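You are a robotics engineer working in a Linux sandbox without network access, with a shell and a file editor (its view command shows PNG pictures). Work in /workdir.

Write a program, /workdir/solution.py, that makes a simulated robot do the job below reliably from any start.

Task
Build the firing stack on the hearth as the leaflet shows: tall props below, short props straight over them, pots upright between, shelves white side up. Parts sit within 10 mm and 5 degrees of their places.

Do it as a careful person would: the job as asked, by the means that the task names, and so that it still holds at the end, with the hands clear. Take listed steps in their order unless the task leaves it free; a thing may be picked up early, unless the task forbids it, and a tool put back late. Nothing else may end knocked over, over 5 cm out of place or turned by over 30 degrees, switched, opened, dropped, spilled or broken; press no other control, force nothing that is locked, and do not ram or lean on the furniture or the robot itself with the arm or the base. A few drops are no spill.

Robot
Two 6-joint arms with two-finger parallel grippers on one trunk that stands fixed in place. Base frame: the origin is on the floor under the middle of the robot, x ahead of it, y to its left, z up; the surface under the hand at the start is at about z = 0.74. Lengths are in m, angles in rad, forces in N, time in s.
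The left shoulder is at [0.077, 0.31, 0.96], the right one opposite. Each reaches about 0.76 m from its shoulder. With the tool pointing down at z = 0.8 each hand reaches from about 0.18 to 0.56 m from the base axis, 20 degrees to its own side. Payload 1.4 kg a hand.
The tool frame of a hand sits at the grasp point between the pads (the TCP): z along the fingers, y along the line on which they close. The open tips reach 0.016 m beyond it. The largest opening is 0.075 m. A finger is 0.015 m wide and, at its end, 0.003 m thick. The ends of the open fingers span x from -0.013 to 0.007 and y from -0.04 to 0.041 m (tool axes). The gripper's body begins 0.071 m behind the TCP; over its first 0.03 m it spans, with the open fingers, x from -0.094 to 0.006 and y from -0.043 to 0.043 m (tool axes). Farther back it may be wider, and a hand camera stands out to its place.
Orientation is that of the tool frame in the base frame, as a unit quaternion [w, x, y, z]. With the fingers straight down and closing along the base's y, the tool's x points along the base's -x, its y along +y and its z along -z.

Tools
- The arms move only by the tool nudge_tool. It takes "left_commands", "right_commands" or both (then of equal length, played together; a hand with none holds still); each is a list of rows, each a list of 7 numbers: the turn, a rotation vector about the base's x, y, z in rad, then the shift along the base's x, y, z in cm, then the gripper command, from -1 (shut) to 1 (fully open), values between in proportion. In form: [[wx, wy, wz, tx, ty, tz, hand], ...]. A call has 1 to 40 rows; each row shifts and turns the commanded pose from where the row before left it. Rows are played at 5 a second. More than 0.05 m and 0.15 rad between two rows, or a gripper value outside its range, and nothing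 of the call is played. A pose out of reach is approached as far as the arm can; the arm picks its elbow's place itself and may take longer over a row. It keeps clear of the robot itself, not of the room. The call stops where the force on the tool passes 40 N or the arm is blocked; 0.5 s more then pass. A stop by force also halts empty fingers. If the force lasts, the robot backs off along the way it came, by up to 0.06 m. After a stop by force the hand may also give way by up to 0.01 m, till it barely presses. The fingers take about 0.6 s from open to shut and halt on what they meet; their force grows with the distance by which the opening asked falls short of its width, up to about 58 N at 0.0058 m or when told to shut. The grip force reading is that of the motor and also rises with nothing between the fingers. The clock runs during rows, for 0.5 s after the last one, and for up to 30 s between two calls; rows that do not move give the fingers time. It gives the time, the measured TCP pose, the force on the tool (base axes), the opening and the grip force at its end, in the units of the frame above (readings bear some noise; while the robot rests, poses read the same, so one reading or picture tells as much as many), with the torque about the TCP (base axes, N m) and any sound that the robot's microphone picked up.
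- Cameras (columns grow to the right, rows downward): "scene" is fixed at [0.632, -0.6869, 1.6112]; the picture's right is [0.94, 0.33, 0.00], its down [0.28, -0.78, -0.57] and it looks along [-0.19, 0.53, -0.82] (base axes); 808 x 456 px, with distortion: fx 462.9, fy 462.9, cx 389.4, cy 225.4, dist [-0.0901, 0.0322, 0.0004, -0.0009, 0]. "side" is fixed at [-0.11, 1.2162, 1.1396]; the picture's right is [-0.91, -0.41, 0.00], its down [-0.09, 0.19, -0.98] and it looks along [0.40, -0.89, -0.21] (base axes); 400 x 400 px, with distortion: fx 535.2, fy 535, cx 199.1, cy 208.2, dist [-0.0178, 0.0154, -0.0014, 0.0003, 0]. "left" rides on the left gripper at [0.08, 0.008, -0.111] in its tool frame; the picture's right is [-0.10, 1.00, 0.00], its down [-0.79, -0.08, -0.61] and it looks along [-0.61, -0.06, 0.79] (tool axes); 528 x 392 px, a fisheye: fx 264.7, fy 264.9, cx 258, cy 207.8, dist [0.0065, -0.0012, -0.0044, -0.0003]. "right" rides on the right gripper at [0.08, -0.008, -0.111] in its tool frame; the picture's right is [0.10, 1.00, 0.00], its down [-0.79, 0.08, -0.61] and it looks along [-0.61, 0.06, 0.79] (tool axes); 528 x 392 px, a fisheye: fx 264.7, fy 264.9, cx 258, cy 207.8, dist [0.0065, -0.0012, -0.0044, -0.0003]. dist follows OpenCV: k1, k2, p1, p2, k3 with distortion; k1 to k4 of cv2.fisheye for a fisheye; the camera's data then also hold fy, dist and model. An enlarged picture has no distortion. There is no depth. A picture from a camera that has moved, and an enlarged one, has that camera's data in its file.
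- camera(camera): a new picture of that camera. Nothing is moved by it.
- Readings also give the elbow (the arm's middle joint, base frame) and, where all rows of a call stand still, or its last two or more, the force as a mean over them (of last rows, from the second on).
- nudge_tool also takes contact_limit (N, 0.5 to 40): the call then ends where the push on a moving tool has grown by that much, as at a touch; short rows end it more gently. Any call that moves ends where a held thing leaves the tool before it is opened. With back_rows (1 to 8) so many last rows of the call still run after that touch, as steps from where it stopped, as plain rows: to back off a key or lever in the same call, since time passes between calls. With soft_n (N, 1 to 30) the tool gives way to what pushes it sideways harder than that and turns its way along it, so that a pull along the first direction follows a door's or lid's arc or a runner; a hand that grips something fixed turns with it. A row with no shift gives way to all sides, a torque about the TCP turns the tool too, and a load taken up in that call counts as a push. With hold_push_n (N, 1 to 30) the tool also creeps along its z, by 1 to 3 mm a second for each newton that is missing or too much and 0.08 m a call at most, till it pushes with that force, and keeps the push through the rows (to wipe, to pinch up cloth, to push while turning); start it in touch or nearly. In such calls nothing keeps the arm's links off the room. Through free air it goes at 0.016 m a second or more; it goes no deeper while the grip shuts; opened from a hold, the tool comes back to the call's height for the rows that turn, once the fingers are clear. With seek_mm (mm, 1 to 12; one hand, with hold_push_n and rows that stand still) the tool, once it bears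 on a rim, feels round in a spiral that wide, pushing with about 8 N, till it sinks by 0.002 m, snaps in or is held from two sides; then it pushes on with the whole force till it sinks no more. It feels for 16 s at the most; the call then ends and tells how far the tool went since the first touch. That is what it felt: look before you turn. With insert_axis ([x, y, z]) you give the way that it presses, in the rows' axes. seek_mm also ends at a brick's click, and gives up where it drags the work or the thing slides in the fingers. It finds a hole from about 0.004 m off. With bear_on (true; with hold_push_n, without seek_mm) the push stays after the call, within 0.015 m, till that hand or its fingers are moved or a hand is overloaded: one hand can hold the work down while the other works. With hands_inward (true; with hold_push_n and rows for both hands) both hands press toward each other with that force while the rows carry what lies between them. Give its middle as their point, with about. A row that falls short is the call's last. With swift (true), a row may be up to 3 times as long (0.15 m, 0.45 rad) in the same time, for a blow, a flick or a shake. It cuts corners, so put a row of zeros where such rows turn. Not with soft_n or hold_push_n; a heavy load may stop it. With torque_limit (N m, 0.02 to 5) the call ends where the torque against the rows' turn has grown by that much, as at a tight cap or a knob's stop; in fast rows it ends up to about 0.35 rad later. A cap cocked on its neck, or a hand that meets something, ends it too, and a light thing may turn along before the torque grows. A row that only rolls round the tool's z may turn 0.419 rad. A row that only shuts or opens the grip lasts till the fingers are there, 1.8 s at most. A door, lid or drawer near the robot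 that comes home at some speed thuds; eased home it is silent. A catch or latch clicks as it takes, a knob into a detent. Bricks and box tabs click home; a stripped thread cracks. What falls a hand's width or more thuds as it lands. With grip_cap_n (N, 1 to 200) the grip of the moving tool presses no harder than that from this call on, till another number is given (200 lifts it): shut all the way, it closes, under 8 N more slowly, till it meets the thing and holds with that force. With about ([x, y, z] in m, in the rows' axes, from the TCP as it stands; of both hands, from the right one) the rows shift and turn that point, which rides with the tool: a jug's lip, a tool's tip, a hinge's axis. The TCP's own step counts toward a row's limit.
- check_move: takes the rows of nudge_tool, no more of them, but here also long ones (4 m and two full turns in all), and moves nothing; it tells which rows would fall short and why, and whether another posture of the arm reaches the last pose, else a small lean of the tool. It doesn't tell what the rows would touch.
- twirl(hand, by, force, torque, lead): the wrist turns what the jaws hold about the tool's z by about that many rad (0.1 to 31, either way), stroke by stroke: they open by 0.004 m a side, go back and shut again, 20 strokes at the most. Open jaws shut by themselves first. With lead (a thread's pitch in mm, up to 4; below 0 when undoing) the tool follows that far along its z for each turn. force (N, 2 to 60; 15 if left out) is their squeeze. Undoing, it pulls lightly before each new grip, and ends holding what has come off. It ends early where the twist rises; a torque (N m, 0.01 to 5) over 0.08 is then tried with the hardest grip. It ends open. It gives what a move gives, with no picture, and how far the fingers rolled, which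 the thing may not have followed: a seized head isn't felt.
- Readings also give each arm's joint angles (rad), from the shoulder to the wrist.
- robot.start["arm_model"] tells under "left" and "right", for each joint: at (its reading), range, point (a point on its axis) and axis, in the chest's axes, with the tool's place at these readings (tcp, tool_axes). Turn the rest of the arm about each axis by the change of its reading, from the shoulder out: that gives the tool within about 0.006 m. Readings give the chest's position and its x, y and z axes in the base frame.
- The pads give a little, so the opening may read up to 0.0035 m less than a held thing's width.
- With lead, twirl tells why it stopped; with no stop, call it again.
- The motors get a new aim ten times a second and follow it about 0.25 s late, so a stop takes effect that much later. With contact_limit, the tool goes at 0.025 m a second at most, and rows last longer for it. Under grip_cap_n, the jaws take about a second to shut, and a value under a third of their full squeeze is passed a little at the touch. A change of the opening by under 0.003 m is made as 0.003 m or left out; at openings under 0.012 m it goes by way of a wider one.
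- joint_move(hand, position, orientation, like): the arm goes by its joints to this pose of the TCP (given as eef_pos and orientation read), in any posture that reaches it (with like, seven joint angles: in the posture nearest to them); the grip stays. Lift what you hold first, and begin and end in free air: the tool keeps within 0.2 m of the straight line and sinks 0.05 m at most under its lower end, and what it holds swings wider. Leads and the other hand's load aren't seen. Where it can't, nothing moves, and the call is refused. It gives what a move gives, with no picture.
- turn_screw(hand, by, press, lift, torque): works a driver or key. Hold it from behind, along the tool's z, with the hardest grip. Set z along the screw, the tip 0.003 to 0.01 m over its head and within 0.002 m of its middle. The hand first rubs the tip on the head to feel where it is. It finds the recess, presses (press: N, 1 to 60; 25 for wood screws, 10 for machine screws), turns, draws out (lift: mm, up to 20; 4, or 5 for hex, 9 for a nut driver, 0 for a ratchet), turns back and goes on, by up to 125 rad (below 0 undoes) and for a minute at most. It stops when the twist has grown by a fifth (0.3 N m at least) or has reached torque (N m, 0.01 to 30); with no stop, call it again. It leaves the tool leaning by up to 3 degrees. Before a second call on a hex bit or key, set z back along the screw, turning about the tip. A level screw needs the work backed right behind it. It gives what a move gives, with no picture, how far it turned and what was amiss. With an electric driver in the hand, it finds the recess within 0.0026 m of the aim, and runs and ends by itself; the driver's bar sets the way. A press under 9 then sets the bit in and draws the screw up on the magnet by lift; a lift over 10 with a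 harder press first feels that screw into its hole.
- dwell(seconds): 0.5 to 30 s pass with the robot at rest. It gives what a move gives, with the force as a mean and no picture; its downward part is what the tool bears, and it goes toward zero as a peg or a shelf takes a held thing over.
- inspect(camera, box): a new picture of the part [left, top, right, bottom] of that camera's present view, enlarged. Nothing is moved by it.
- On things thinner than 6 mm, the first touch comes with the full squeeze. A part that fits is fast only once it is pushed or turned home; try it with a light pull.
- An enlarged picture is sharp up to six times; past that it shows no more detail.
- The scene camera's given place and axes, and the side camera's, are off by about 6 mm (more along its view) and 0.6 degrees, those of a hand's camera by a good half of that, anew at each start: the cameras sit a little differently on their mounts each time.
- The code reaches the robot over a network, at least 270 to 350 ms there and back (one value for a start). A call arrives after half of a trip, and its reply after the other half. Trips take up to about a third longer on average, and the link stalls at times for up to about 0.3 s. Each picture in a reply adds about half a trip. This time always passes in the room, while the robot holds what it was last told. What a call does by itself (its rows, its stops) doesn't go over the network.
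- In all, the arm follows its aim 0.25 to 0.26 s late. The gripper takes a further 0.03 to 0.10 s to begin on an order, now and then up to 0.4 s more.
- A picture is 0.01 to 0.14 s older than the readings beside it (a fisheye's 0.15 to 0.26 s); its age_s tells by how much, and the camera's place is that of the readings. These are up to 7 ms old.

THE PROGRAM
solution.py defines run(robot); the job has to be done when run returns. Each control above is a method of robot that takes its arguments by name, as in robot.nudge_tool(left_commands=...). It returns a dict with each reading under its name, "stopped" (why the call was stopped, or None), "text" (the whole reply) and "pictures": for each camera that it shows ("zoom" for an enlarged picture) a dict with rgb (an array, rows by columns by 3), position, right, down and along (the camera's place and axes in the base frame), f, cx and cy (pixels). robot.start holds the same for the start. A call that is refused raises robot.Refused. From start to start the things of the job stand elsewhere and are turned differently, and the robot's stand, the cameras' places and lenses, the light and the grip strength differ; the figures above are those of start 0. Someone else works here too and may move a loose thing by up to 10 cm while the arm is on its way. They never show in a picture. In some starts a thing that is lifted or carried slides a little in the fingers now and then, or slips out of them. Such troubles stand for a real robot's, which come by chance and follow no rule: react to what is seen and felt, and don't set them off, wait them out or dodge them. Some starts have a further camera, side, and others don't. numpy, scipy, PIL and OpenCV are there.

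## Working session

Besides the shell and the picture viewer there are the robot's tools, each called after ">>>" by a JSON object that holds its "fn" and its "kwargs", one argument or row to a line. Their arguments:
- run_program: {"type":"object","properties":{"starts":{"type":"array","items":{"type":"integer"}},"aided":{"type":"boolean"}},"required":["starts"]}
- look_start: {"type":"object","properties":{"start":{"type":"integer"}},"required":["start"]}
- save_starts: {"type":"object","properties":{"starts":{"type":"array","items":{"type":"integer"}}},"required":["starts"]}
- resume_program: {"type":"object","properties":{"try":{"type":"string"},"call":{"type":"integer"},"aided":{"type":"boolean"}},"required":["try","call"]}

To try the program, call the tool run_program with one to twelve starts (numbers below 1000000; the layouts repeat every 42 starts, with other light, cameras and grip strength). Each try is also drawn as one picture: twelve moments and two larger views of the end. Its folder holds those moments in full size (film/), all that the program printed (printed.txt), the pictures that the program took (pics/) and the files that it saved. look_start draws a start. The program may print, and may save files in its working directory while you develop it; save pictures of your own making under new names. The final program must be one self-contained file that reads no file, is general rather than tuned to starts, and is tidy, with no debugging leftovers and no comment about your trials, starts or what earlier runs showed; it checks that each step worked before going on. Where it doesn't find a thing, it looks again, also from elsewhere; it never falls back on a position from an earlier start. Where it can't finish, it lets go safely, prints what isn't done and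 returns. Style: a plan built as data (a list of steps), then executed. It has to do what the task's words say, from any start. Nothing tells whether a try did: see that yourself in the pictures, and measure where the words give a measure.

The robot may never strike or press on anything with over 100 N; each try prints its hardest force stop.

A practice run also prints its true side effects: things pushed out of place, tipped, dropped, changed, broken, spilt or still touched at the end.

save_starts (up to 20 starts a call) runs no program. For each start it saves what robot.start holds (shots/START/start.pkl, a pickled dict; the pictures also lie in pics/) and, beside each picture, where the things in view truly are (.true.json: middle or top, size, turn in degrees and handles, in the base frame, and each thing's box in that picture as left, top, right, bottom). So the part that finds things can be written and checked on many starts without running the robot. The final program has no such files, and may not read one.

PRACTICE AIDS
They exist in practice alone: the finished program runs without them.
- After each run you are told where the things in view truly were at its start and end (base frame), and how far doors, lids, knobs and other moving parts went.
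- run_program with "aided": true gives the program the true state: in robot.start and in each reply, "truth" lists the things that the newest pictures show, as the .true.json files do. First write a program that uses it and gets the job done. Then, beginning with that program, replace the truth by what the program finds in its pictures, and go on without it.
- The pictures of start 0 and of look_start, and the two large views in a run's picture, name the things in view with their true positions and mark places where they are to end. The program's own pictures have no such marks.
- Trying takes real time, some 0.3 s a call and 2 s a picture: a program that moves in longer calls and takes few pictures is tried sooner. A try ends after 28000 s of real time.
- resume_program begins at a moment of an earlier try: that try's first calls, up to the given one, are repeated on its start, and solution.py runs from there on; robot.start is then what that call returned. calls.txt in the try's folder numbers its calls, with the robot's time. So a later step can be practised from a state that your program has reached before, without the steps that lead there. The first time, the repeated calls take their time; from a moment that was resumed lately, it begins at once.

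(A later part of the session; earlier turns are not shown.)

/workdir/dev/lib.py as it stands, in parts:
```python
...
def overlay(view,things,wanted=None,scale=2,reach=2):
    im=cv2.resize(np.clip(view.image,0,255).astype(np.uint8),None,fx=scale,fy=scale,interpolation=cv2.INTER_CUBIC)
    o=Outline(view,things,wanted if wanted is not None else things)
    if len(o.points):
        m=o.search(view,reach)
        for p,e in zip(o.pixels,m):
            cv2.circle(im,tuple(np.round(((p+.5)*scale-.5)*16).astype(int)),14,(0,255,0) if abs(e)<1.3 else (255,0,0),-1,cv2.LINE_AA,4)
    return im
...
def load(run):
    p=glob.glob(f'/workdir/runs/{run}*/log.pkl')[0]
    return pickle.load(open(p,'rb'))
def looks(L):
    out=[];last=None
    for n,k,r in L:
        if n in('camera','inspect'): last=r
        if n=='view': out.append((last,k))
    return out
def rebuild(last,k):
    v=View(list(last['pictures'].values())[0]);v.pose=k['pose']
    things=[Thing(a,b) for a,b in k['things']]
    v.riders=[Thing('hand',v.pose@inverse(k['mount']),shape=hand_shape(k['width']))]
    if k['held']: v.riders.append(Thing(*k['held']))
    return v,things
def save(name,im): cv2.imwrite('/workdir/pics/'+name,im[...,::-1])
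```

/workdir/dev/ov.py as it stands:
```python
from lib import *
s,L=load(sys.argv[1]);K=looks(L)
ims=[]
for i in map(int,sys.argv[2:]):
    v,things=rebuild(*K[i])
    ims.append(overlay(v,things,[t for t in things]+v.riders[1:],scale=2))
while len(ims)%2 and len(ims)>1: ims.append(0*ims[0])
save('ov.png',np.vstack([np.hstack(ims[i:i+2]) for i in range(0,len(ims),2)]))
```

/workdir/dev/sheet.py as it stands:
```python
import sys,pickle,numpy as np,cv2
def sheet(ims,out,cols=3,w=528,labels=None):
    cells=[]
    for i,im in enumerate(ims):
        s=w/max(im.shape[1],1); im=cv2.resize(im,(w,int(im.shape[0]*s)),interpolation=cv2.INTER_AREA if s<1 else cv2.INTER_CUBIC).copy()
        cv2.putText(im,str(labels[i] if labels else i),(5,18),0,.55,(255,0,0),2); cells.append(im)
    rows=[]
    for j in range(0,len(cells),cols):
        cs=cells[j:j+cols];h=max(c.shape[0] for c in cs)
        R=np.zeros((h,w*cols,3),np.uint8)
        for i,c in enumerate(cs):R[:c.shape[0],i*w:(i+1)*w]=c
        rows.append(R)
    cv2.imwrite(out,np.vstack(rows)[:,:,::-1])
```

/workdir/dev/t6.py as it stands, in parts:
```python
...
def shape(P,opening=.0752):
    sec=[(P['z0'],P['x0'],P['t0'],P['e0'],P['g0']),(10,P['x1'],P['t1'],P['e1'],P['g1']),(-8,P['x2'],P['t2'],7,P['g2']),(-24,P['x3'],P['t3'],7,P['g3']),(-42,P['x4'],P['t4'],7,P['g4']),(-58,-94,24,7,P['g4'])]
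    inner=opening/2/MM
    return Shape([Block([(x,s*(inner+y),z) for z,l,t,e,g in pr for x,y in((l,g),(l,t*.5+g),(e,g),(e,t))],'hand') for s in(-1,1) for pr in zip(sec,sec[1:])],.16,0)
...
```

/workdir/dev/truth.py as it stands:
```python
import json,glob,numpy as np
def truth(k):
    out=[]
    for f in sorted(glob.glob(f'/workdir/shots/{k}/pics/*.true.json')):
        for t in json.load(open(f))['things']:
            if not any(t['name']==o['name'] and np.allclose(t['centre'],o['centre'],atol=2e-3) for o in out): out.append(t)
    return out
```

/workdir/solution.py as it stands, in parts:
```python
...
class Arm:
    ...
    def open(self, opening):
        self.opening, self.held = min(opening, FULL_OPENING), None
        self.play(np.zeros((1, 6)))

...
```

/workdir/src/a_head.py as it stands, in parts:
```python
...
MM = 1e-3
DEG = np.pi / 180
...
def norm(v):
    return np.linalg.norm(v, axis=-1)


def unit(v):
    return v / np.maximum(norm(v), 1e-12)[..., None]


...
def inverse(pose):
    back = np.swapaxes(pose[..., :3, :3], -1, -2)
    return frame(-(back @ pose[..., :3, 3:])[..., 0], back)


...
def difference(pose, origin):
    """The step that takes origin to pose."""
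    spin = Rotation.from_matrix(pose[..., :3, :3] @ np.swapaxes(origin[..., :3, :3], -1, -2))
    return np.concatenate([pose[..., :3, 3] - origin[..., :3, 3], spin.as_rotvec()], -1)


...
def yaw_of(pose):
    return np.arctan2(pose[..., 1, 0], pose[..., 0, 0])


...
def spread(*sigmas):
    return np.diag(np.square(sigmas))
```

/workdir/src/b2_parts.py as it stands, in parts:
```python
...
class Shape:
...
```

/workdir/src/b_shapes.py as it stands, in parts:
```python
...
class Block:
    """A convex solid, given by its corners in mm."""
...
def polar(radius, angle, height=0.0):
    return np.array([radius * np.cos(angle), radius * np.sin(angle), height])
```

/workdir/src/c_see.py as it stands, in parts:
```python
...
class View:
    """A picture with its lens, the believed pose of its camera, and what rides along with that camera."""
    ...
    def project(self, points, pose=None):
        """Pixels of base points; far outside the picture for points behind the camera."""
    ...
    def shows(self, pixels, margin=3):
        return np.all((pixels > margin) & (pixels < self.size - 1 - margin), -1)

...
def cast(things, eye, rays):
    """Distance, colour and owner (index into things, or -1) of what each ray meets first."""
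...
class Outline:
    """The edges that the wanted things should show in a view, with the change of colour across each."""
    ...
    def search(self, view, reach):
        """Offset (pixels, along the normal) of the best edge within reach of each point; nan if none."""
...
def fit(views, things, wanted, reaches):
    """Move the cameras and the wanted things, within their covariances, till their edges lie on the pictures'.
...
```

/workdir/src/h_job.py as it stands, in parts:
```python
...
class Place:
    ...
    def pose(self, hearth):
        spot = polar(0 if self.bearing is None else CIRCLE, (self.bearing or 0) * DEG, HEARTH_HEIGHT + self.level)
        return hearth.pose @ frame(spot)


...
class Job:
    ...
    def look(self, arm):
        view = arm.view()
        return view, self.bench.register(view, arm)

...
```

```bash
cd /workdir; for k in 1 2 5; do echo == $k; grep -v '^   #\|^   look\|^   found\|confirm\|^PUT' runs/012_start$k/printed.txt | sed 's/   load/ L/; s/slid.*err\(.*\)prior//' | cut -c1-130 | awk '/^TAKE/{printf "\n%s",$0;next} /^ L/{printf "\n   %s",$0;next} {printf "\n%s",$0}' | grep -v '^ *$' | head -0; grep -v '^ ' runs/012_start$k/printed.txt | cut -c1-150 | paste - - | sed 's/cpu [0-9]*//'; done
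```

```text
== 1
SURVEY lacking [] hearth [524.6  -7.9 740. ] 0.1 leaflet [(array([242. , -78.7,  -0. ]), -11)] mounts [[ 0.1  1.5 -0.3]	TAKE tall prop left pitch 42 at [455.4  90.4 740. ] 
PUT [578.6  -7.8 780. ]	DONE tall prop off [-0.6  0.6 -0.   0.   0.  -0. ]
TAKE tall prop left pitch 20 at [499.8 363.7 740. ] 	PUT [497.5  38.8 780. ]
DONE tall prop off [-0.6 -0.1 -0.   0.   0.  -0. ]	TAKE tall prop left pitch 36 at [402.8 206.5 740. ] 
PUT [497.7 -54.7 780. ]	DONE tall prop off [-1.5  0.7 -0.   0.   0.  -0. ]
TAKE beaker left pitch 30 at [386.4 -60.9 740. ] 	the beaker is not where it was
TAKE beaker left pitch 30 at [372.1 -34.9 740. ] 	PUT [551.5  38.9 780. ]
DONE beaker off [ 0.5 -0.6  0.   0.   0.  -0. ]	TAKE beaker right pitch 36 at [ 465.1 -524.   740. ] 
PUT [551.7 -54.6 780. ]	DONE beaker off [4.  3.2 0.  0.  0.  0. ]
TAKE beaker right pitch 30 at [ 409.3 -347.3  740. ] 	PUT [470.6  -8.  780. ]
DONE beaker off [-1.8  2.3  0.   0.   0.   0. ]	TAKE shelf left pitch 30 at [538.9 217.2 754. ] 
PUT [524.6  -7.9 855. ]	DONE shelf off [ 1.4 -1.8 -0.   0.   0.   0. ]
TAKE short prop left pitch 42 at [391.8  52.3 740. ] 	PUT [578.6  -7.8 865. ]
DONE short prop off [ 2.  -1.1 -0.   0.   0.  -0. ]	TAKE short prop left pitch 30 at [ 397.1 -114.9  740. ] 
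PUT [497.5  38.8 865. ]	DONE short prop off [ 0.6  1.4 -0.   0.   0.  -0. ]
TAKE short prop right pitch 30 at [ 370.7 -181.2  740. ] 	PUT [497.7 -54.7 865. ]
DONE short prop off [ 0.1  0.9 -0.   0.   0.  -0. ]	TAKE bowl left pitch 36 at [641.5 376.7 740. ] 
PUT [551.5  38.9 865. ]	DONE bowl off [ 0.4 -2.4  0.   0.   0.  -0. ]
TAKE bowl right pitch 36 at [ 393.1 -459.   740. ] 	PUT [551.7 -54.6 865. ]
DONE bowl off [ 0.6  0.7 -0.   0.   0.  -0. ]	TAKE bowl left pitch 47 at [702.7 243.1 740. ] 
PUT [470.6  -8.  865. ]	DONE bowl off [ 1.3 -2.4 -0.   0.   0.   0. ]
TAKE shelf right pitch 36 at [ 569.2 -259.2  754. ] 	PUT [524.6  -7.9 910. ]
DONE shelf off [ 2.5  1.4 -0.   0.   0.  -0. ]	TAKE cone pack left pitch 36 at [449.9 405.9 740. ] 
PUT [524.5  46.1 920. ]	DONE cone pack off [ 2.2 -1.5  0.   0.   0.   0.5]
TAKE vase right pitch 52 at [652.1 -92.1 740. ] 	PUT [524.7 -61.9 920. ]
DONE vase off [ 1.2  0.6 -0.   0.   0.   0. ]	END calls 428 pics 156 placed 16 
== 2
SURVEY lacking [] hearth [431.   59.1 740. ] 0.0 leaflet [(array([213.2, -60.6,  -0. ]), -4)] mounts [[ 0.6 -0.   1.9]	TAKE tall prop left pitch 20 at [313.8 123.4 740. ] 
PUT [485.   59.1 780. ]	DONE tall prop off [-0.4  0.2 -0.   0.   0.   0. ]
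TAKE tall prop left pitch 10 at [290.8 350.2 740. ] 	PUT [403.9 105.8 780. ]
DONE tall prop off [-0.7  0.3 -0.   0.   0.   0. ]	TAKE tall prop left pitch 20 at [312.8 290.9 740. ] 
PUT [404.   12.3 780. ]	DONE tall prop off [-0.1 -0.5 -0.   0.   0.  -0. ]
TAKE beaker left pitch 30 at [ 311.8 -211.1  740. ] 	PUT [457.9 105.8 780. ]
DONE beaker off [2.8 0.6 0.  0.  0.  0. ]	TAKE beaker right pitch 30 at [ 539.2 -293.3  740. ] 
PUT [458.   12.3 780. ]	DONE beaker off [ 2.1  2.7  0.   0.   0.  -0. ]
TAKE beaker right pitch 20 at [ 333.6 -340.8  740. ] 	PUT [377.  59. 780.]
DONE beaker off [-1.6  0.3  0.   0.   0.   0. ]	TAKE shelf left pitch 20 at [470.9 251.9 754. ] 
PUT [431.   59.1 855. ]	DONE shelf off [ 3.4 -2.4 -0.   0.   0.  -0. ]
TAKE short prop left pitch 30 at [282.   -3.8 740. ] 	PUT [485.   59.1 865. ]
DONE short prop off [ 0.9  0.1 -0.   0.   0.   0. ]	TAKE short prop left pitch 20 at [284.2 196.5 740. ] 
PUT [403.9 105.8 865. ]	DONE short prop off [ 0.6 -0.3 -0.   0.   0.   0. ]
TAKE short prop right pitch 20 at [306.6 -84.6 740. ] 	PUT [404.   12.3 865. ]
DONE short prop off [ 0.1  0.5 -0.   0.   0.  -0. ]	TAKE bowl left pitch 20 at [416.2 390.7 740. ] 
PUT [457.9 105.8 865. ]	DONE bowl off [ 0.8 -0.8  0.   0.   0.   0. ]
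TAKE bowl right pitch 30 at [ 493.4 -396.7  740. ] 	PUT [458.   12.3 865. ]
DONE bowl off [ 1.3  1.4 -0.   0.   0.  -0. ]	TAKE bowl left pitch 10 at [319.  479.7 740. ] 
PUT [377.  59. 865.]	DONE bowl off [-0.4 -1.3  0.   0.   0.   0. ]
TAKE shelf right pitch 30 at [ 438.3 -157.   754. ] 	PUT [431.   59.1 910. ]
DONE shelf off [-2.1  0.4 -0.   0.   0.   0. ]	TAKE cone pack left pitch 20 at [539.1 423.3 740. ] 
the cone pack is not where it was	no cone pack was found
no cone pack was found	END calls 352 pics 138 placed 14 
== 5
SURVEY lacking [] hearth [499.6  56.1 740. ] 0.1 leaflet [(array([230.3, -89.1,  -0. ]), 14)] mounts [[-5.2  2.8  3.5]	TAKE tall prop left pitch 30 at [377.6 215.3 740. ] 
PUT [553.6  56.2 780. ]	DONE tall prop off [-1.6  0.6 -0.  -0.   0.  -0. ]
TAKE tall prop left pitch 10 at [382.7  86.6 740. ] 	PUT [472.5 102.8 780. ]
DONE tall prop off [ 0.6  0.7 -0.  -0.   0.   0. ]	TAKE tall prop left pitch 20 at [383.6 353.2 740. ] 
PUT [472.6   9.3 780. ]	DONE tall prop off [-1.2  0.5 -0.  -0.   0.   0. ]
TAKE beaker right pitch 47 at [ 582.  -333.9  740. ] 	PUT [526.5 102.9 780. ]
DONE beaker off [ 2.3  2.5  0.  -0.   0.  -0. ]	TAKE beaker right pitch 30 at [ 522.6 -421.   740. ] 
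PUT [526.6   9.4 780. ]	DONE beaker off [ 1.6  1.6  0.  -0.   0.  -0. ]
TAKE beaker right pitch 30 at [ 397.6 -402.5  740. ] 	PUT [445.6  56.  780. ]
DONE beaker off [ 0.3  2.5  0.  -0.   0.   0. ]	TAKE shelf left pitch 20 at [532.5 272.7 754. ] 
PUT [499.6  56.1 855. ]	DONE shelf off [-0.7 -1.  -0.   0.   0.  -0. ]
TAKE short prop left pitch 30 at [350.9  33.8 740. ] 	PUT [553.6  56.2 865. ]
DONE short prop off [ 1.9  0.5 -0.  -0.   0.   0. ]	TAKE short prop left pitch 20 at [376.9 -42.2 740. ] 
PUT [472.5 102.8 865. ]	DONE short prop off [ 1.5 -0.1 -0.  -0.   0.   0. ]
TAKE short prop right pitch 30 at [ 350.8 -100.6  740. ] 	PUT [472.6   9.3 865. ]
DONE short prop off [-0.7  0.  -0.  -0.   0.  -0. ]	TAKE bowl left pitch 47 at [734.  384.8 740. ] 
PUT [526.5 102.9 865. ]	DONE bowl off [ 3.3 -2.5  0.  -0.   0.   0. ]
TAKE bowl right pitch 30 at [ 502.6 -333.   740. ] 	PUT [526.6   9.4 865. ]
DONE bowl off [-0.3  1.1  0.  -0.   0.  -0. ]	TAKE bowl left pitch 20 at [358. 470. 740.] 
PUT [445.6  56.  865. ]	DONE bowl off [-0.5 -2.8  0.  -0.   0.  -0. ]
TAKE shelf right pitch 30 at [ 548.3 -154.8  754. ] 	PUT [499.6  56.1 910. ]
DONE shelf off [-0.2  1.  -0.  -0.   0.  -0. ]	TAKE cone pack left pitch 20 at [514.2 471.8 740. ] 
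PUT [499.5 110.1 920. ]	DONE cone pack off [ 0.9 -1.   0.  -0.   0.   0.2]
TAKE vase right pitch 30 at [ 392.1 -162.   740. ] 	PUT [499.6   2.1 920. ]
DONE vase off [-1.7  0.3 -0.  -0.   0.  -0. ]	END calls 435 pics 155 placed 16 
```

```bash
cd /workdir; for k in 1 2 5; do echo == $k; grep '^TAKE\|   load' runs/012_start$k/printed.txt | python3 -c "
import sys,re
for l in sys.stdin:
    if l.startswith('TAKE'): print('\n'+l.split(' at ')[0][5:].ljust(26),end='')
    else:
        m=re.search(r'load \[(.*?)\].*prior (.*)',l);print(' |',re.sub(' +',' ',m[1]),re.sub(' +',' ',m[2].replace('err','').replace('tilt ','')),end='')
print()"; done; tail -12 runs/012_start2/printed.txt | cut -c1-200
```

```text
== 1

tall prop left pitch 42    | 108 59 [ 0.4 -0.5 -1.8] 0.1/1 | 110 71 [-0.4 -0.3 -0.9] 0.8/1 | 94 66 [-0.2 0.4 -1.5] 0.4/1
tall prop left pitch 20    | 104 48 [-1.9 1. -2.6] 0.4/0 | 104 51 [ 0.2 0. -2.4] 0.5/0 | 99 32 [-0.6 -0. -2. ] 0.2/0
tall prop left pitch 36    | 103 57 [-0.4 -0.6 -1.2] 0.2/0 | 97 53 [ 0.4 -0.1 -0.4] 0.4/1 | 102 48 [ 0.7 -0.1 -0.4] 0.2/0
beaker left pitch 30      
beaker left pitch 30       | 172 130 [ 1. -0.6 0.3] 0.3/0 | 169 112 [ 0.6 -0.1 -0.1] 0.2/1 | 144 86 [ 0.7 0.3 -0.2] 0.4/0
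beaker right pitch 36      | 172 121 [-0.2 1.2 -1.9] 0.2/0 | 173 101 [-3.1 -0.2 -1.9] 0.6/1 | 138 54 [-1.8 -0.5 -2.4] 0.6/1
beaker right pitch 30      | 171 128 [-0.2 -0.3 -0.5] 0.1/0 | 163 103 [ 0.4 -1.5 -0.2] 0.3/0 | 143 99 [ 0.1 -1.4 -0.2] 0.6/1
shelf left pitch 30        | 308 212 [-1.3 1.2 -0.4] 0.1/0 | 246 190 [-0.4 0.8 -0.3] 4.0/3 | 247 194 [-0.1 1.6 -0.1] 0.3/1
short prop left pitch 42   | 88 62 [ 0.1 -0.9 -2.1] 0.2/0 | 75 45 [-0.8 1.1 -1.7] 0.6/0 | 75 44 [-0.8 1.2 -1.8] 0.3/0
short prop left pitch 30   | 81 52 [ 0.9 0.4 -2. ] 0.4/0 | 67 25 [-0.5 0.4 -1.3] 1.0/1 | 73 33 [-0.2 0.8 -1.9] 0.2/1
short prop right pitch 30  | 86 42 [ 1.4 -0.1 -0.8] 0.2/0 | 87 39 [1.3 0.2 0.4] 0.5/1 | 88 38 [1.4 0.3 0.3] 0.2/0
bowl left pitch 36         | 161 88 [-1. 2. -0.8] 0.1/0 | 161 99 [-0.1 0.5 -0.6] 1.2/1 | 137 78 [ 0.2 0.8 -0.6] 0.4/1
bowl right pitch 36        | 176 129 [-0.3 -0.7 -0.7] 0.1/0 | 174 109 [ 0. 0.3 -1.3] 0.7/1 | 159 88 [-0.4 -0.2 -1.3] 0.1/2
bowl left pitch 47         | 0 0 [0.2 2.8 1.2] 0.0/0 | 157 97 [-0.4 0.2 1. ] 0.5/0 | 159 72 [ 0.5 -0.1 0.2] 0.4/1
shelf right pitch 36       | 284 102 [-3.9 -0.1 -2.3] 0.1/0 | 271 113 [-4. -0.9 -2.3] 4.4/4 | 269 126 [-4.2 -0.2 -3.2] 1.3/1
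cone pack left pitch 36    | 0 0 [-1.4 1.1 -0.7] 0.4/0 yaw 55/55.0 | 147 81 [ 0.3 0.4 -0.8] 1.2/1 yaw 0/0.0 | 145 80 [ 0.4 0.3 -0.9] 0.2/1 yaw -0/0.0
vase right pitch 52        | 96 56 [ 0.1 1.2 -0.1] 0.2/0 | 97 73 [ 0.5 -0.1 -0.1] 1.2/1 | 96 68 [ 1. 0.1 -0. ] 0.3/0
== 2

tall prop left pitch 20    | 105 54 [-0.2 0.3 -1.1] 0.1/0 | 107 66 [-0.7 1.1 -0.8] 0.3/0 | 100 39 [-0.3 0.3 -1.4] 0.1/0
tall prop left pitch 10    | 108 62 [-1.8 -0.3 -1.5] 0.2/0 | 106 72 [-0.2 -0.3 -1.9] 0.3/0 | 103 46 [ 0.4 0.3 -1.6] 0.2/0
tall prop left pitch 20    | 106 53 [-0.3 0.6 -1.2] 0.2/0 | 105 46 [-0.1 0.3 -0.2] 0.1/0 | 99 36 [-0.1 1. -0.4] 0.2/0
beaker left pitch 30       | 181 95 [-0.2 1. -3.4] 0.2/0 | 180 88 [-1.9 0.7 -3.4] 0.7/1 | 154 62 [-1.9 0.6 -2.9] 0.9/1
beaker right pitch 30      | 179 135 [-0.7 0.3 -1.1] 0.4/0 | 180 117 [-2.2 -1.2 -1.1] 0.5/0 | 154 82 [-1.7 -0.3 -1.2] 0.1/1
beaker right pitch 20      | 170 132 [-0.3 0.5 -1.9] 0.2/1 | 170 97 [ 0.1 -1.2 -1.5] 0.2/1 | 159 90 [ 0. -1.2 -1.2] 0.5/1
shelf left pitch 20        | 295 209 [-1.4 -0. -0.5] 0.1/0 | 229 181 [-2.8 1. 0.1] 2.8/2 | 231 173 [-2.2 1.9 -0.6] 0.2/1
short prop left pitch 30   | 84 38 [ 1.7 -3.5 -0.3] 0.8/0 | 82 46 [ 2.6 -1.1 0.7] 0.5/1 | 81 42 [ 1.9 -0.6 0.1] 0.1/1
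short prop left pitch 20   | 83 40 [-0.4 -0.5 -1. ] 0.2/0 | 84 43 [-0.1 0.6 -0.1] 0.5/0 | 82 47 [-0.1 -0.2 -0.6] 0.1/0
short prop right pitch 20  | 78 29 [ 0. 0. -1.6] 0.1/0 | 72 27 [ 1.4 0.5 -1.6] 0.4/0 | 77 35 [ 1.1 0.3 -0.8] 0.4/0
bowl left pitch 20         | 169 123 [-1.9 0.4 -1.7] 0.1/0 | 161 119 [-0.8 1.3 -2.2] 0.3/0 | 163 115 [-0.8 0.6 -1.8] 0.0/0
bowl right pitch 30        | 159 96 [-0.7 -0.3 -1.4] 0.3/0 | 159 97 [-0.2 -0.5 -1.1] 0.1/0 | 151 86 [-0.5 -0.8 -0.8] 0.2/0
bowl left pitch 10         | 0 0 [-2.1 -0.2 -0.9] 0.3/0 | 170 127 [ 0.7 0.8 -0.9] 0.6/0 | 167 125 [ 0.1 1.1 -0.3] 0.6/1
shelf right pitch 30       | 301 202 [ 0. -0.4 -1.1] 0.2/0 | 271 205 [ 0.6 -0.2 -0.8] 4.4/4 | 275 199 [ 0.2 0.1 -1.4] 0.2/0
cone pack left pitch 20   
== 5

tall prop left pitch 30    | 111 60 [ 0.9 -0.3 -0.5] 0.1/0 | 112 64 [ 0.7 -0. -0.1] 0.4/0 | 110 47 [ 0.7 -0.3 -0.6] 0.3/0
tall prop left pitch 10    | 97 73 [-0.5 -0. -0.4] 0.1/0 | 97 78 [0.4 0.1 0.1] 0.5/1 | 99 73 [-0.4 0.1 -0.3] 0.2/0
tall prop left pitch 20    | 110 56 [ 0.9 0.5 -0.2] 0.2/0 | 107 52 [ 1.4 -0.8 0.6] 0.5/1 | 105 47 [ 1.5 -1.5 0.5] 0.4/0
beaker right pitch 47      | 152 112 [2.4 0.8 1.4] 0.2/1 | 179 130 [1.2 1. 2.4] 1.0/2 | 71 60 [0.6 1.2 2.6] 0.9/1
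beaker right pitch 30      | 187 129 [ 1.2 1. -0.4] 0.1/0 | 190 121 [0.1 0.7 0.1] 0.6/1 | 161 89 [-0.6 0. -0.5] 0.1/1
beaker right pitch 30      | 187 128 [ 1.3 0.5 -0. ] 0.5/1 | 188 125 [-0.3 0.4 1. ] 0.6/1 | 153 82 [0.7 0.3 0. ] 0.1/1
shelf left pitch 20        | 290 210 [-0.3 0.8 -0.2] 0.1/0 | 234 186 [ 0.1 0.7 -0.7] 2.8/3 | 234 180 [ 0.3 0.2 -0.3] 0.4/0
short prop left pitch 30   | 82 36 [ 0.4 -0.3 -1.9] 0.1/0 | 78 46 [-1. 0.5 -0.9] 1.1/1 | 78 46 [-0.3 0.7 -1. ] 0.1/0
short prop left pitch 20   | 83 44 [ 0.8 -0.8 0.2] 0.1/0 | 82 40 [ 0.7 -0.5 1.3] 0.5/0 | 86 47 [ 0.1 -0.3 0.9] 0.2/0
short prop right pitch 30  | 76 29 [ 1.1 0.3 -1. ] 0.2/0 | 77 23 [ 0.6 0.6 -0.7] 0.2/1 | 81 37 [ 1.2 0.3 -1.2] 0.3/0
bowl left pitch 47         | 0 0 [-3.9 0.4 -6.3] 0.8/0 | 162 22 [-3.6 1.6 -6.1] 0.6/0 | 141 20 [-2.5 0.8 -6.6] 0.7/2
bowl right pitch 30        | 168 100 [ 1.4 -0.3 0.3] 0.2/0 | 167 107 [ 0.6 -0.5 -0.4] 0.5/1 | 155 95 [ 1.3 0. -0.2] 0.2/0
bowl left pitch 20         | 0 0 [-2. 1.2 -0.7] 0.3/0 | 176 116 [ 0.2 1.5 -0. ] 0.9/1 | 176 114 [ 0.9 1.7 -0.2] 0.3/0
shelf right pitch 30       | 0 0 [ 0.4 -1.4 -1. ] 0.2/0 | 259 198 [-1.3 -0.4 -2.4] 3.7/3 | 259 191 [-1.5 0.1 -2.8] 0.4/0
cone pack left pitch 20    | 0 0 [1.6 1.2 1. ] 0.2/0 yaw -3/-3.0 | 161 90 [ 0.8 -0.3 0.9] 0.9/1 yaw 0/0.0 | 164 96 [ 0.7 -0.1 0.6] 0.1/0 yaw 0/0.0
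vase right pitch 30        | 153 85 [1.3 0.2 0.2] 0.1/0 | 154 95 [ 1.4 1.1 -0.7] 1.5/1 | 153 80 [ 1.2 0.7 -0.7] 0.2/0
   look94 r [360 248] corr [-1.9  0.9  2.4  0.3  0.1 -0.3] 
   confirm shelf [245 182] rel [ -2.1   0.4 170. ] err[-0.1  0.4 -0. ] tilt 0.0/0
DONE shelf off [-2.1  0.4 -0.   0.   0.   0. ]
TAKE cone pack left pitch 20 at [539.1 423.3 740. ] cpu 41
   #350 t628 r n25 cmd [-237.4 -526.    29.4] did [-236.8 -540.8   34.6] at [ 223.6 -522.7 1020.1] F [ 1.  -0.3  0.7] w65.9 g0.1 
   #351 t632 l n16 cmd [ 311.5 -112.1 -194.2] did [ 314.3 -112.6 -190.7] at [539.9 422.  823.5] F [-2.8 -0.2 -0.9] w58.0 g0.0 
   look95 l [0 0] corr [0. 0. 0. 0. 0. 0.] 
the cone pack is not where it was
no cone pack was found
no cone pack was found
                                                                                                                                                                                                        
END calls 352 pics 138 placed 14 cpu 43
```

```bash
cd /workdir/dev; sed -i 's/scale=2))/scale=float(os.environ.get("S",1.3))))/' ov.py; grep -n 'look.*\[0 0\]' ../runs/012_start*/printed.txt | cut -c1-60; python3 ov.py 012_start2 95; cp ../pics/ov.png ../pics/a.png; python3 - <<'E'
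from lib import *
import re
ims=[]
for run in ('012_start2','012_start5','012_start1'):
    s,L=load(run);K=looks(L)
    for l in open(f'../runs/{run}/printed.txt'):
        m=re.search(r'look(\d+) . \[0 0\]',l)
        if m:
            v,things=rebuild(*K[int(m[1])]);im=overlay(v,things,things+v.riders[1:],scale=1);cv2.putText(im,run[4:]+' '+m[1],(5,20),0,.6,(255,255,0),2);ims.append(im)
print(len(ims))
ims=ims[:9]
while len(ims)%3: ims.append(0*ims[0])
save('ov.png',np.vstack([np.hstack(ims[i:i+3]) for i in range(0,len(ims),3)]))
E
```

```text
../runs/012_start1/printed.txt:427:   look86 l [0 0] corr [0
../runs/012_start1/printed.txt:486:   look98 l [0 0] corr [0
../runs/012_start2/printed.txt:398:   look85 l [0 0] corr [0
../runs/012_start2/printed.txt:451:   look95 l [0 0] corr [0
../runs/012_start5/printed.txt:372:   look73 l [0 0] corr [0
../runs/012_start5/printed.txt:433:   look85 l [0 0] corr [0
../runs/012_start5/printed.txt:465:   look91 r [0 0] corr [0
../runs/012_start5/printed.txt:501:   look97 l [0 0] corr [0
8
```

View /workdir/pics/ov.png

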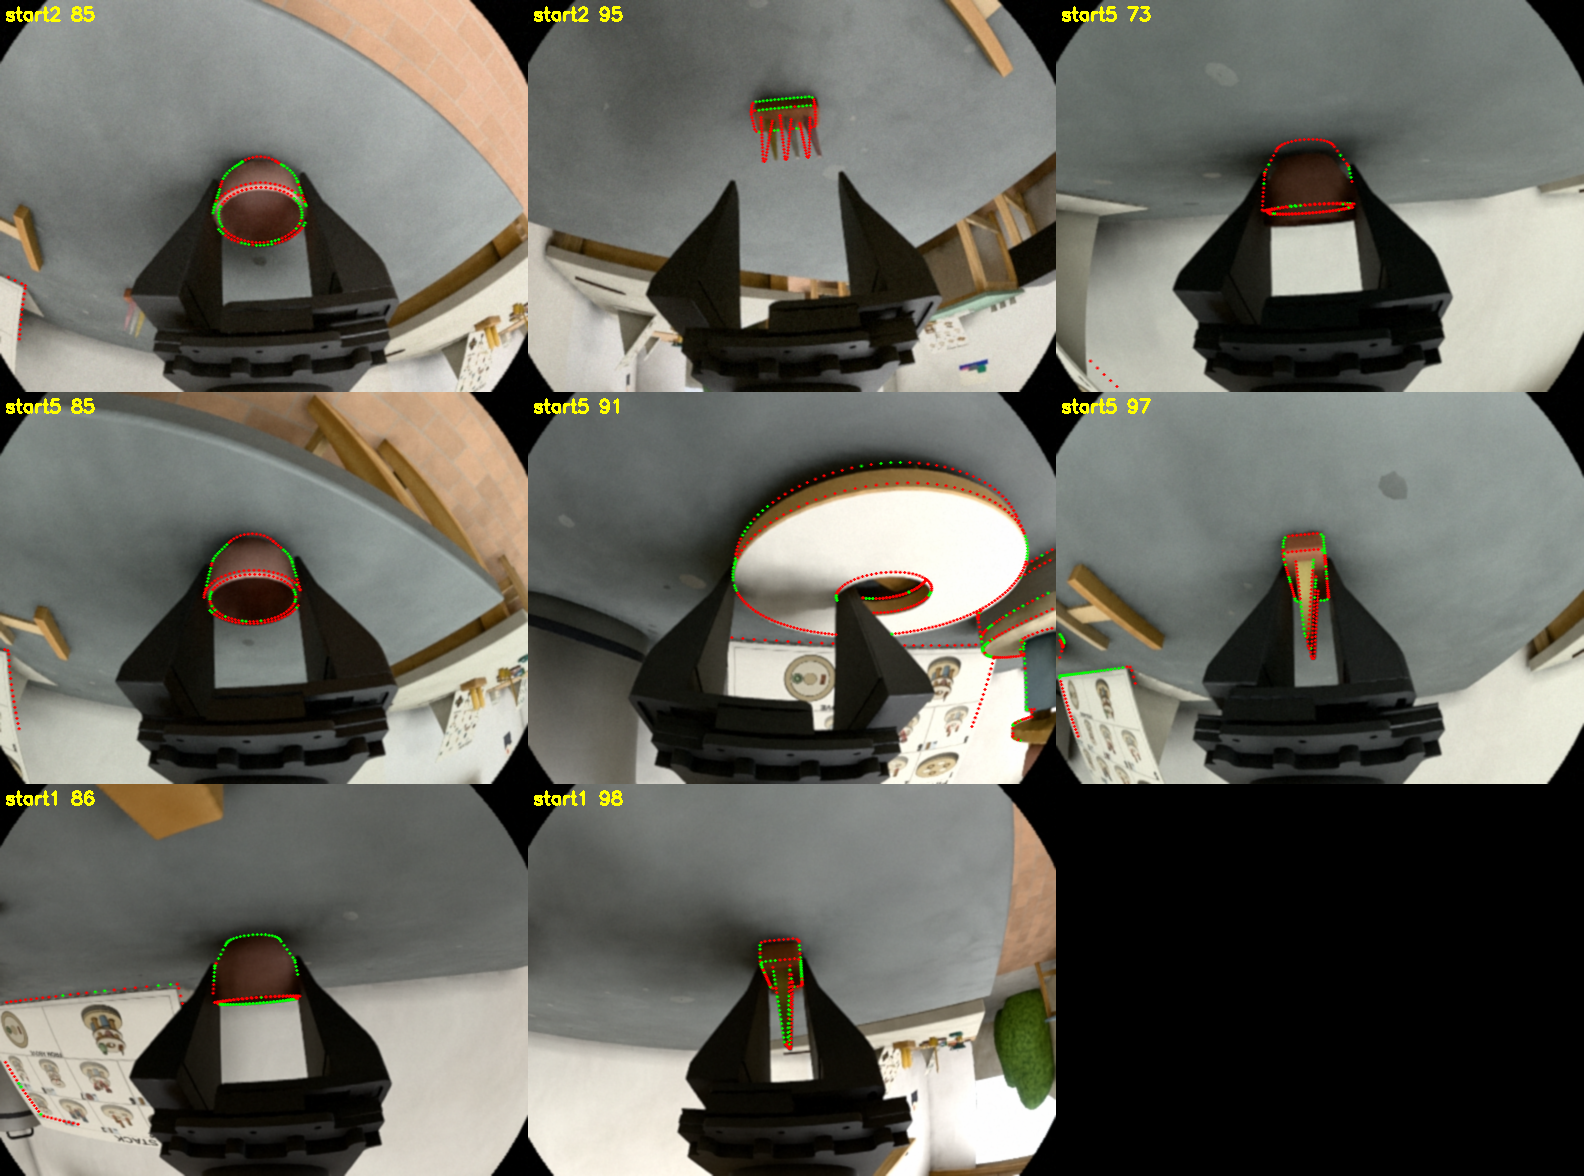

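```bash
cd /workdir/dev; cat >> lib.py <<'E'
def zooms(L):
    """(plain picture, view record, zoom picture, in_hand prior, truth)"""
    out=[];cam=None
    for n,k,r in L:
        if n=='camera': cam=r
        if n=='view': rec=k
        if n=='inspect': z=r
        if n=='zoom': out.append((cam,rec,z,k['in_hand']))
    return out
def zoom_view(cam,rec,z):
    v,things=rebuild(cam,rec);w=View(z['pictures']['zoom']);w.pose=v.pose@inverse(v.given)@w.given;w.riders=v.riders
    return v,w,things
E
python3 - <<'E'
from lib import *
s,L=load('012_start1');Z=zooms(L);print(len(Z))
ims=[]
for i in (2,11,20,23,32,44,45,47):
    v,w,things=zoom_view(*Z[i][:3]);print(w.size,w.focal,w.centre,w.model,w.dist,difference(w.given,v.given))
    im=overlay(w,things,w.riders[1:],scale=1,reach=4);sc=400/max(im.shape);im=cv2.resize(im,None,fx=sc,fy=sc,interpolation=cv2.INTER_AREA)
    c=np.zeros((400,400,3),np.uint8);c[:im.shape[0],:im.shape[1]]=im;ims.append(c)
save('ov.png',np.vstack([np.hstack(ims[i:i+4]) for i in range(0,len(ims),4)]))
E
```

```text
48
[528 528] [675.6 675.6] [274.3 409.9] None None [ 0.  0.  0.  0.  0. -0.]
[528 528] [720.4 720.4] [270.2 386.4] None None [ 0.      0.      0.      0.0001  0.     -0.    ]
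[528 528] [208.5 208.5] [ 80.7 446.9] None None [0.     0.     0.     0.0001 0.0001 0.    ]
[528 528] [956.8 956.8] [271.6 345.7] None None [0. 0. 0. 0. 0. 0.]
[528 528] [936.7 936.7] [271.6 354.3] None None [ 0.  0.  0.  0. -0. -0.]
[528 528] [805.3 805.3] [263.8 259.6] None None [0. 0. 0. 0. 0. 0.]
[528 528] [655.8 655.8] [276.7 207.2] None None [0. 0. 0. 0. 0. 0.]
[528 528] [663.5 663.5] [277.  206.7] None None [0. 0. 0. 0. 0. 0.]
```

View /workdir/pics/ov.png

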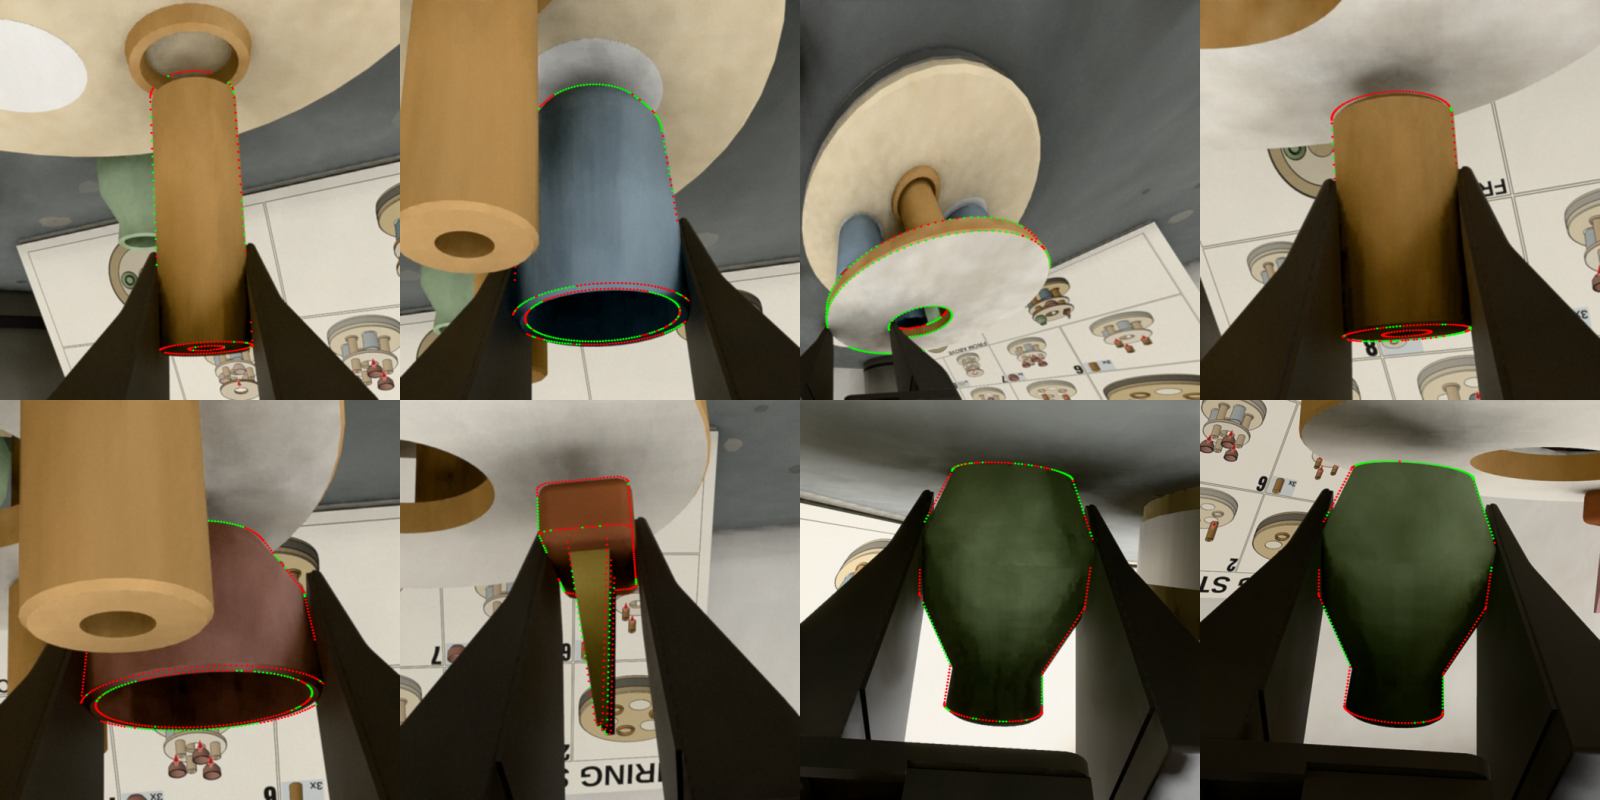

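```bash
cd /workdir/dev; python3 - <<'E'
from lib import *
ims=[]
for run in ('012_start2','012_start5','012_start1'):
    s,L=load(run);K=looks(L);c=[]
    for i,(cam,rec) in enumerate(K):
        v,things=rebuild(cam,rec)
        for t in things:
            if t.kind=='cone pack':
                p=v.project([t.middle])[0];d=t.middle-v.pose[:3,3]
                side=abs(unit(d)@t.pose[:3,1])
                if v.shows(p,40) and cast(v.riders+[x for x in things if x is not t],v.pose[:3,3],unit(d)[None])[0][0]>norm(d): c.append((side/norm(d),i,p,t))
    c.sort(key=lambda e:-e[0])
    for _,i,p,t in c[:2]:
        v,things=rebuild(*K[i]);t=[x for x in things if x.kind=='cone pack'][0]
        im=overlay(v,things,[t],scale=4);x,y=(p*4).astype(int);im=cv2.copyMakeBorder(im,200,200,200,200,0)[y:y+400,x:x+400].copy();cv2.putText(im,f'{run[4:]} {i} yaw {yaw_of(t.pose)/DEG:.0f}',(5,20),0,.6,(255,255,0),2);ims.append(im)
save('ov.png',np.vstack([np.hstack(ims[i:i+3]) for i in range(0,len(ims),3)]))
E
```

```text
(no output)
```

View /workdir/pics/ov.png

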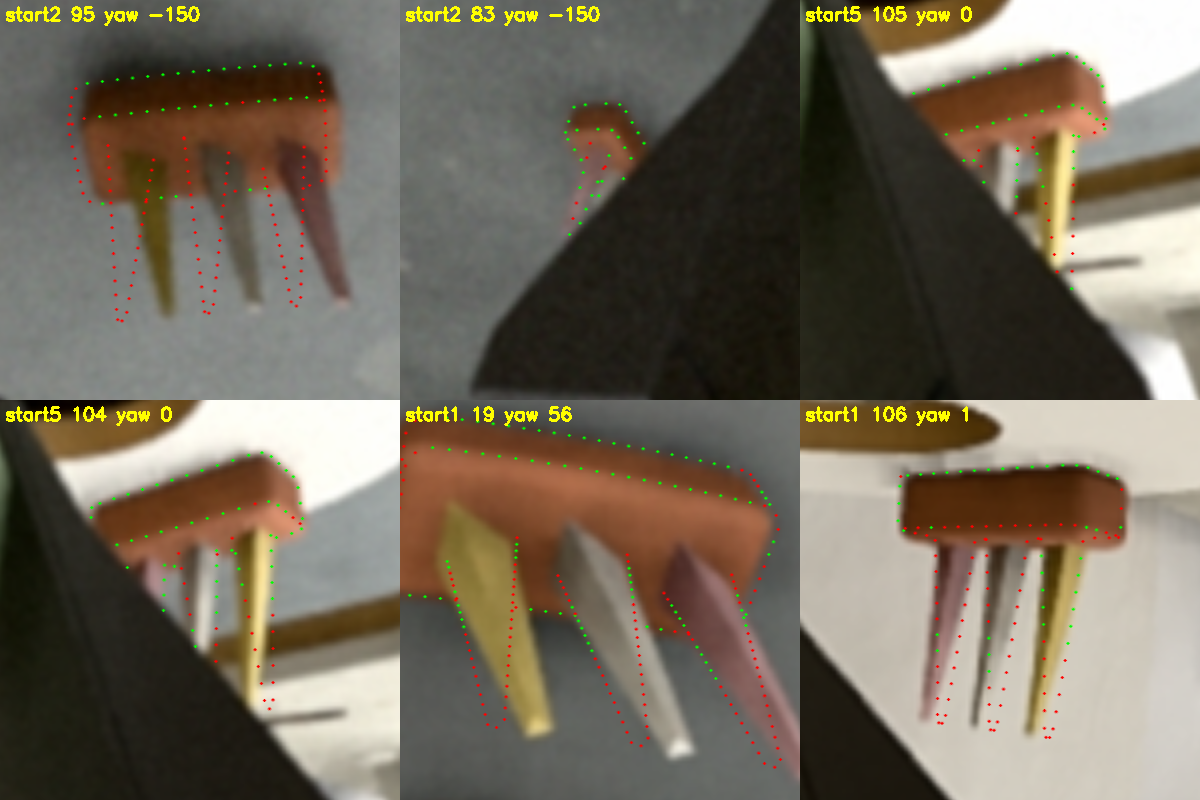

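```bash
cd /workdir/dev; cat > t21.py <<'E'
from lib import *
from scipy.optimize import minimize
def shape(p):
    lean,r0,r1,h,sp,x0,ph,pl,pw=p
    pat = Block([(x * (pl - a), y * (pw - b), z) for x in (-1, 1) for y in (-1, 1) for a, b in ((0.3, 2), (2, 0.3)) for z in (0.5, ph)], "pat", "pat top")
    cones = [Block([polar(r, a * DEG, z) + (x+x0+l, 0, 0) for r, z,l in ((r0, 11,0), (r1, h,lean)) for a in (0, 120, 240)], colour) for x, colour in ((-sp, "yellow cone"), (0, "white cone"), (sp, "pink cone"))]
    return Shape([pat] + cones, 24 * MM, 50 * MM)
V=[]
for run,idx in (('012_start2',[95]),('012_start1',[19,106,97,96,101]),('012_start5',[104,95,96,100])):
    s,L=load(run);K=looks(L)
    for i in idx:
        v,things=rebuild(*K[i]);t=[x for x in things if x.kind=='cone pack']
        if t: V.append((v,things,t[0]))
def score(p,show=False):
    tot=0;S=shape(p);ims=[]
    for v,things,t in V:
        t.shape=S;t0=t.pose;t.cov=spread(.002,.002,.001,.003,.003,.02)
        su,_=fit([v],things,[t],[6,3,2]);o=Outline(v,things,[t],2);m=o.search(v,2);tot+=np.mean(np.minimum(np.nan_to_num(m,nan=2)**2,2))
        if show:
            print(list(su.values()))
            p_=v.project([t.middle])[0];im=overlay(v,things,[t],scale=3);x,y=(p_*3).astype(int);ims.append(cv2.copyMakeBorder(im,150,150,150,150,0)[y:y+300,x:x+300].copy())
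        t.pose=t0
    if show:
        while len(ims)%5: ims.append(0*ims[0])
        save('ov.png',np.vstack([np.hstack(ims[i:i+5]) for i in range(0,len(ims),5)]))
    return tot
p=np.array([3.2,4.8,1.1,50,13,0,11.3,22,10.]);best=score(p);print(best,score([0,5,.8,50,13,0,11.3,22,10]))
for st in (.6,.4,.2):
    for k in range(len(p)):
        for sg in (1,-1):
            while True:
                q=p.copy();q[k]+=sg*st;sc=score(q)
                if sc<best: p,best=q,sc
                else: break
    print(p,best)
score(p,True)
E
python3 t21.py
```

```text
8.088927820960095 9.826384297467266
[ 4.4  5.4  1.1 50.  13.   0.  11.9 22.  10. ] 7.390703465168743
[ 4.8  5.4  1.1 50.  13.   0.  11.9 22.  10. ] 7.243207179078491
[ 5.   5.4  1.1 49.6 13.   0.  11.7 22.2 10.2] 6.929824751264359
[(150, 97)]
[(234, 209)]
[(125, 57)]
[(149, 95)]
[(126, 97)]
[(137, 100)]
[(79, 66)]
[(129, 106)]
[(181, 123)]
[(160, 130)]
```

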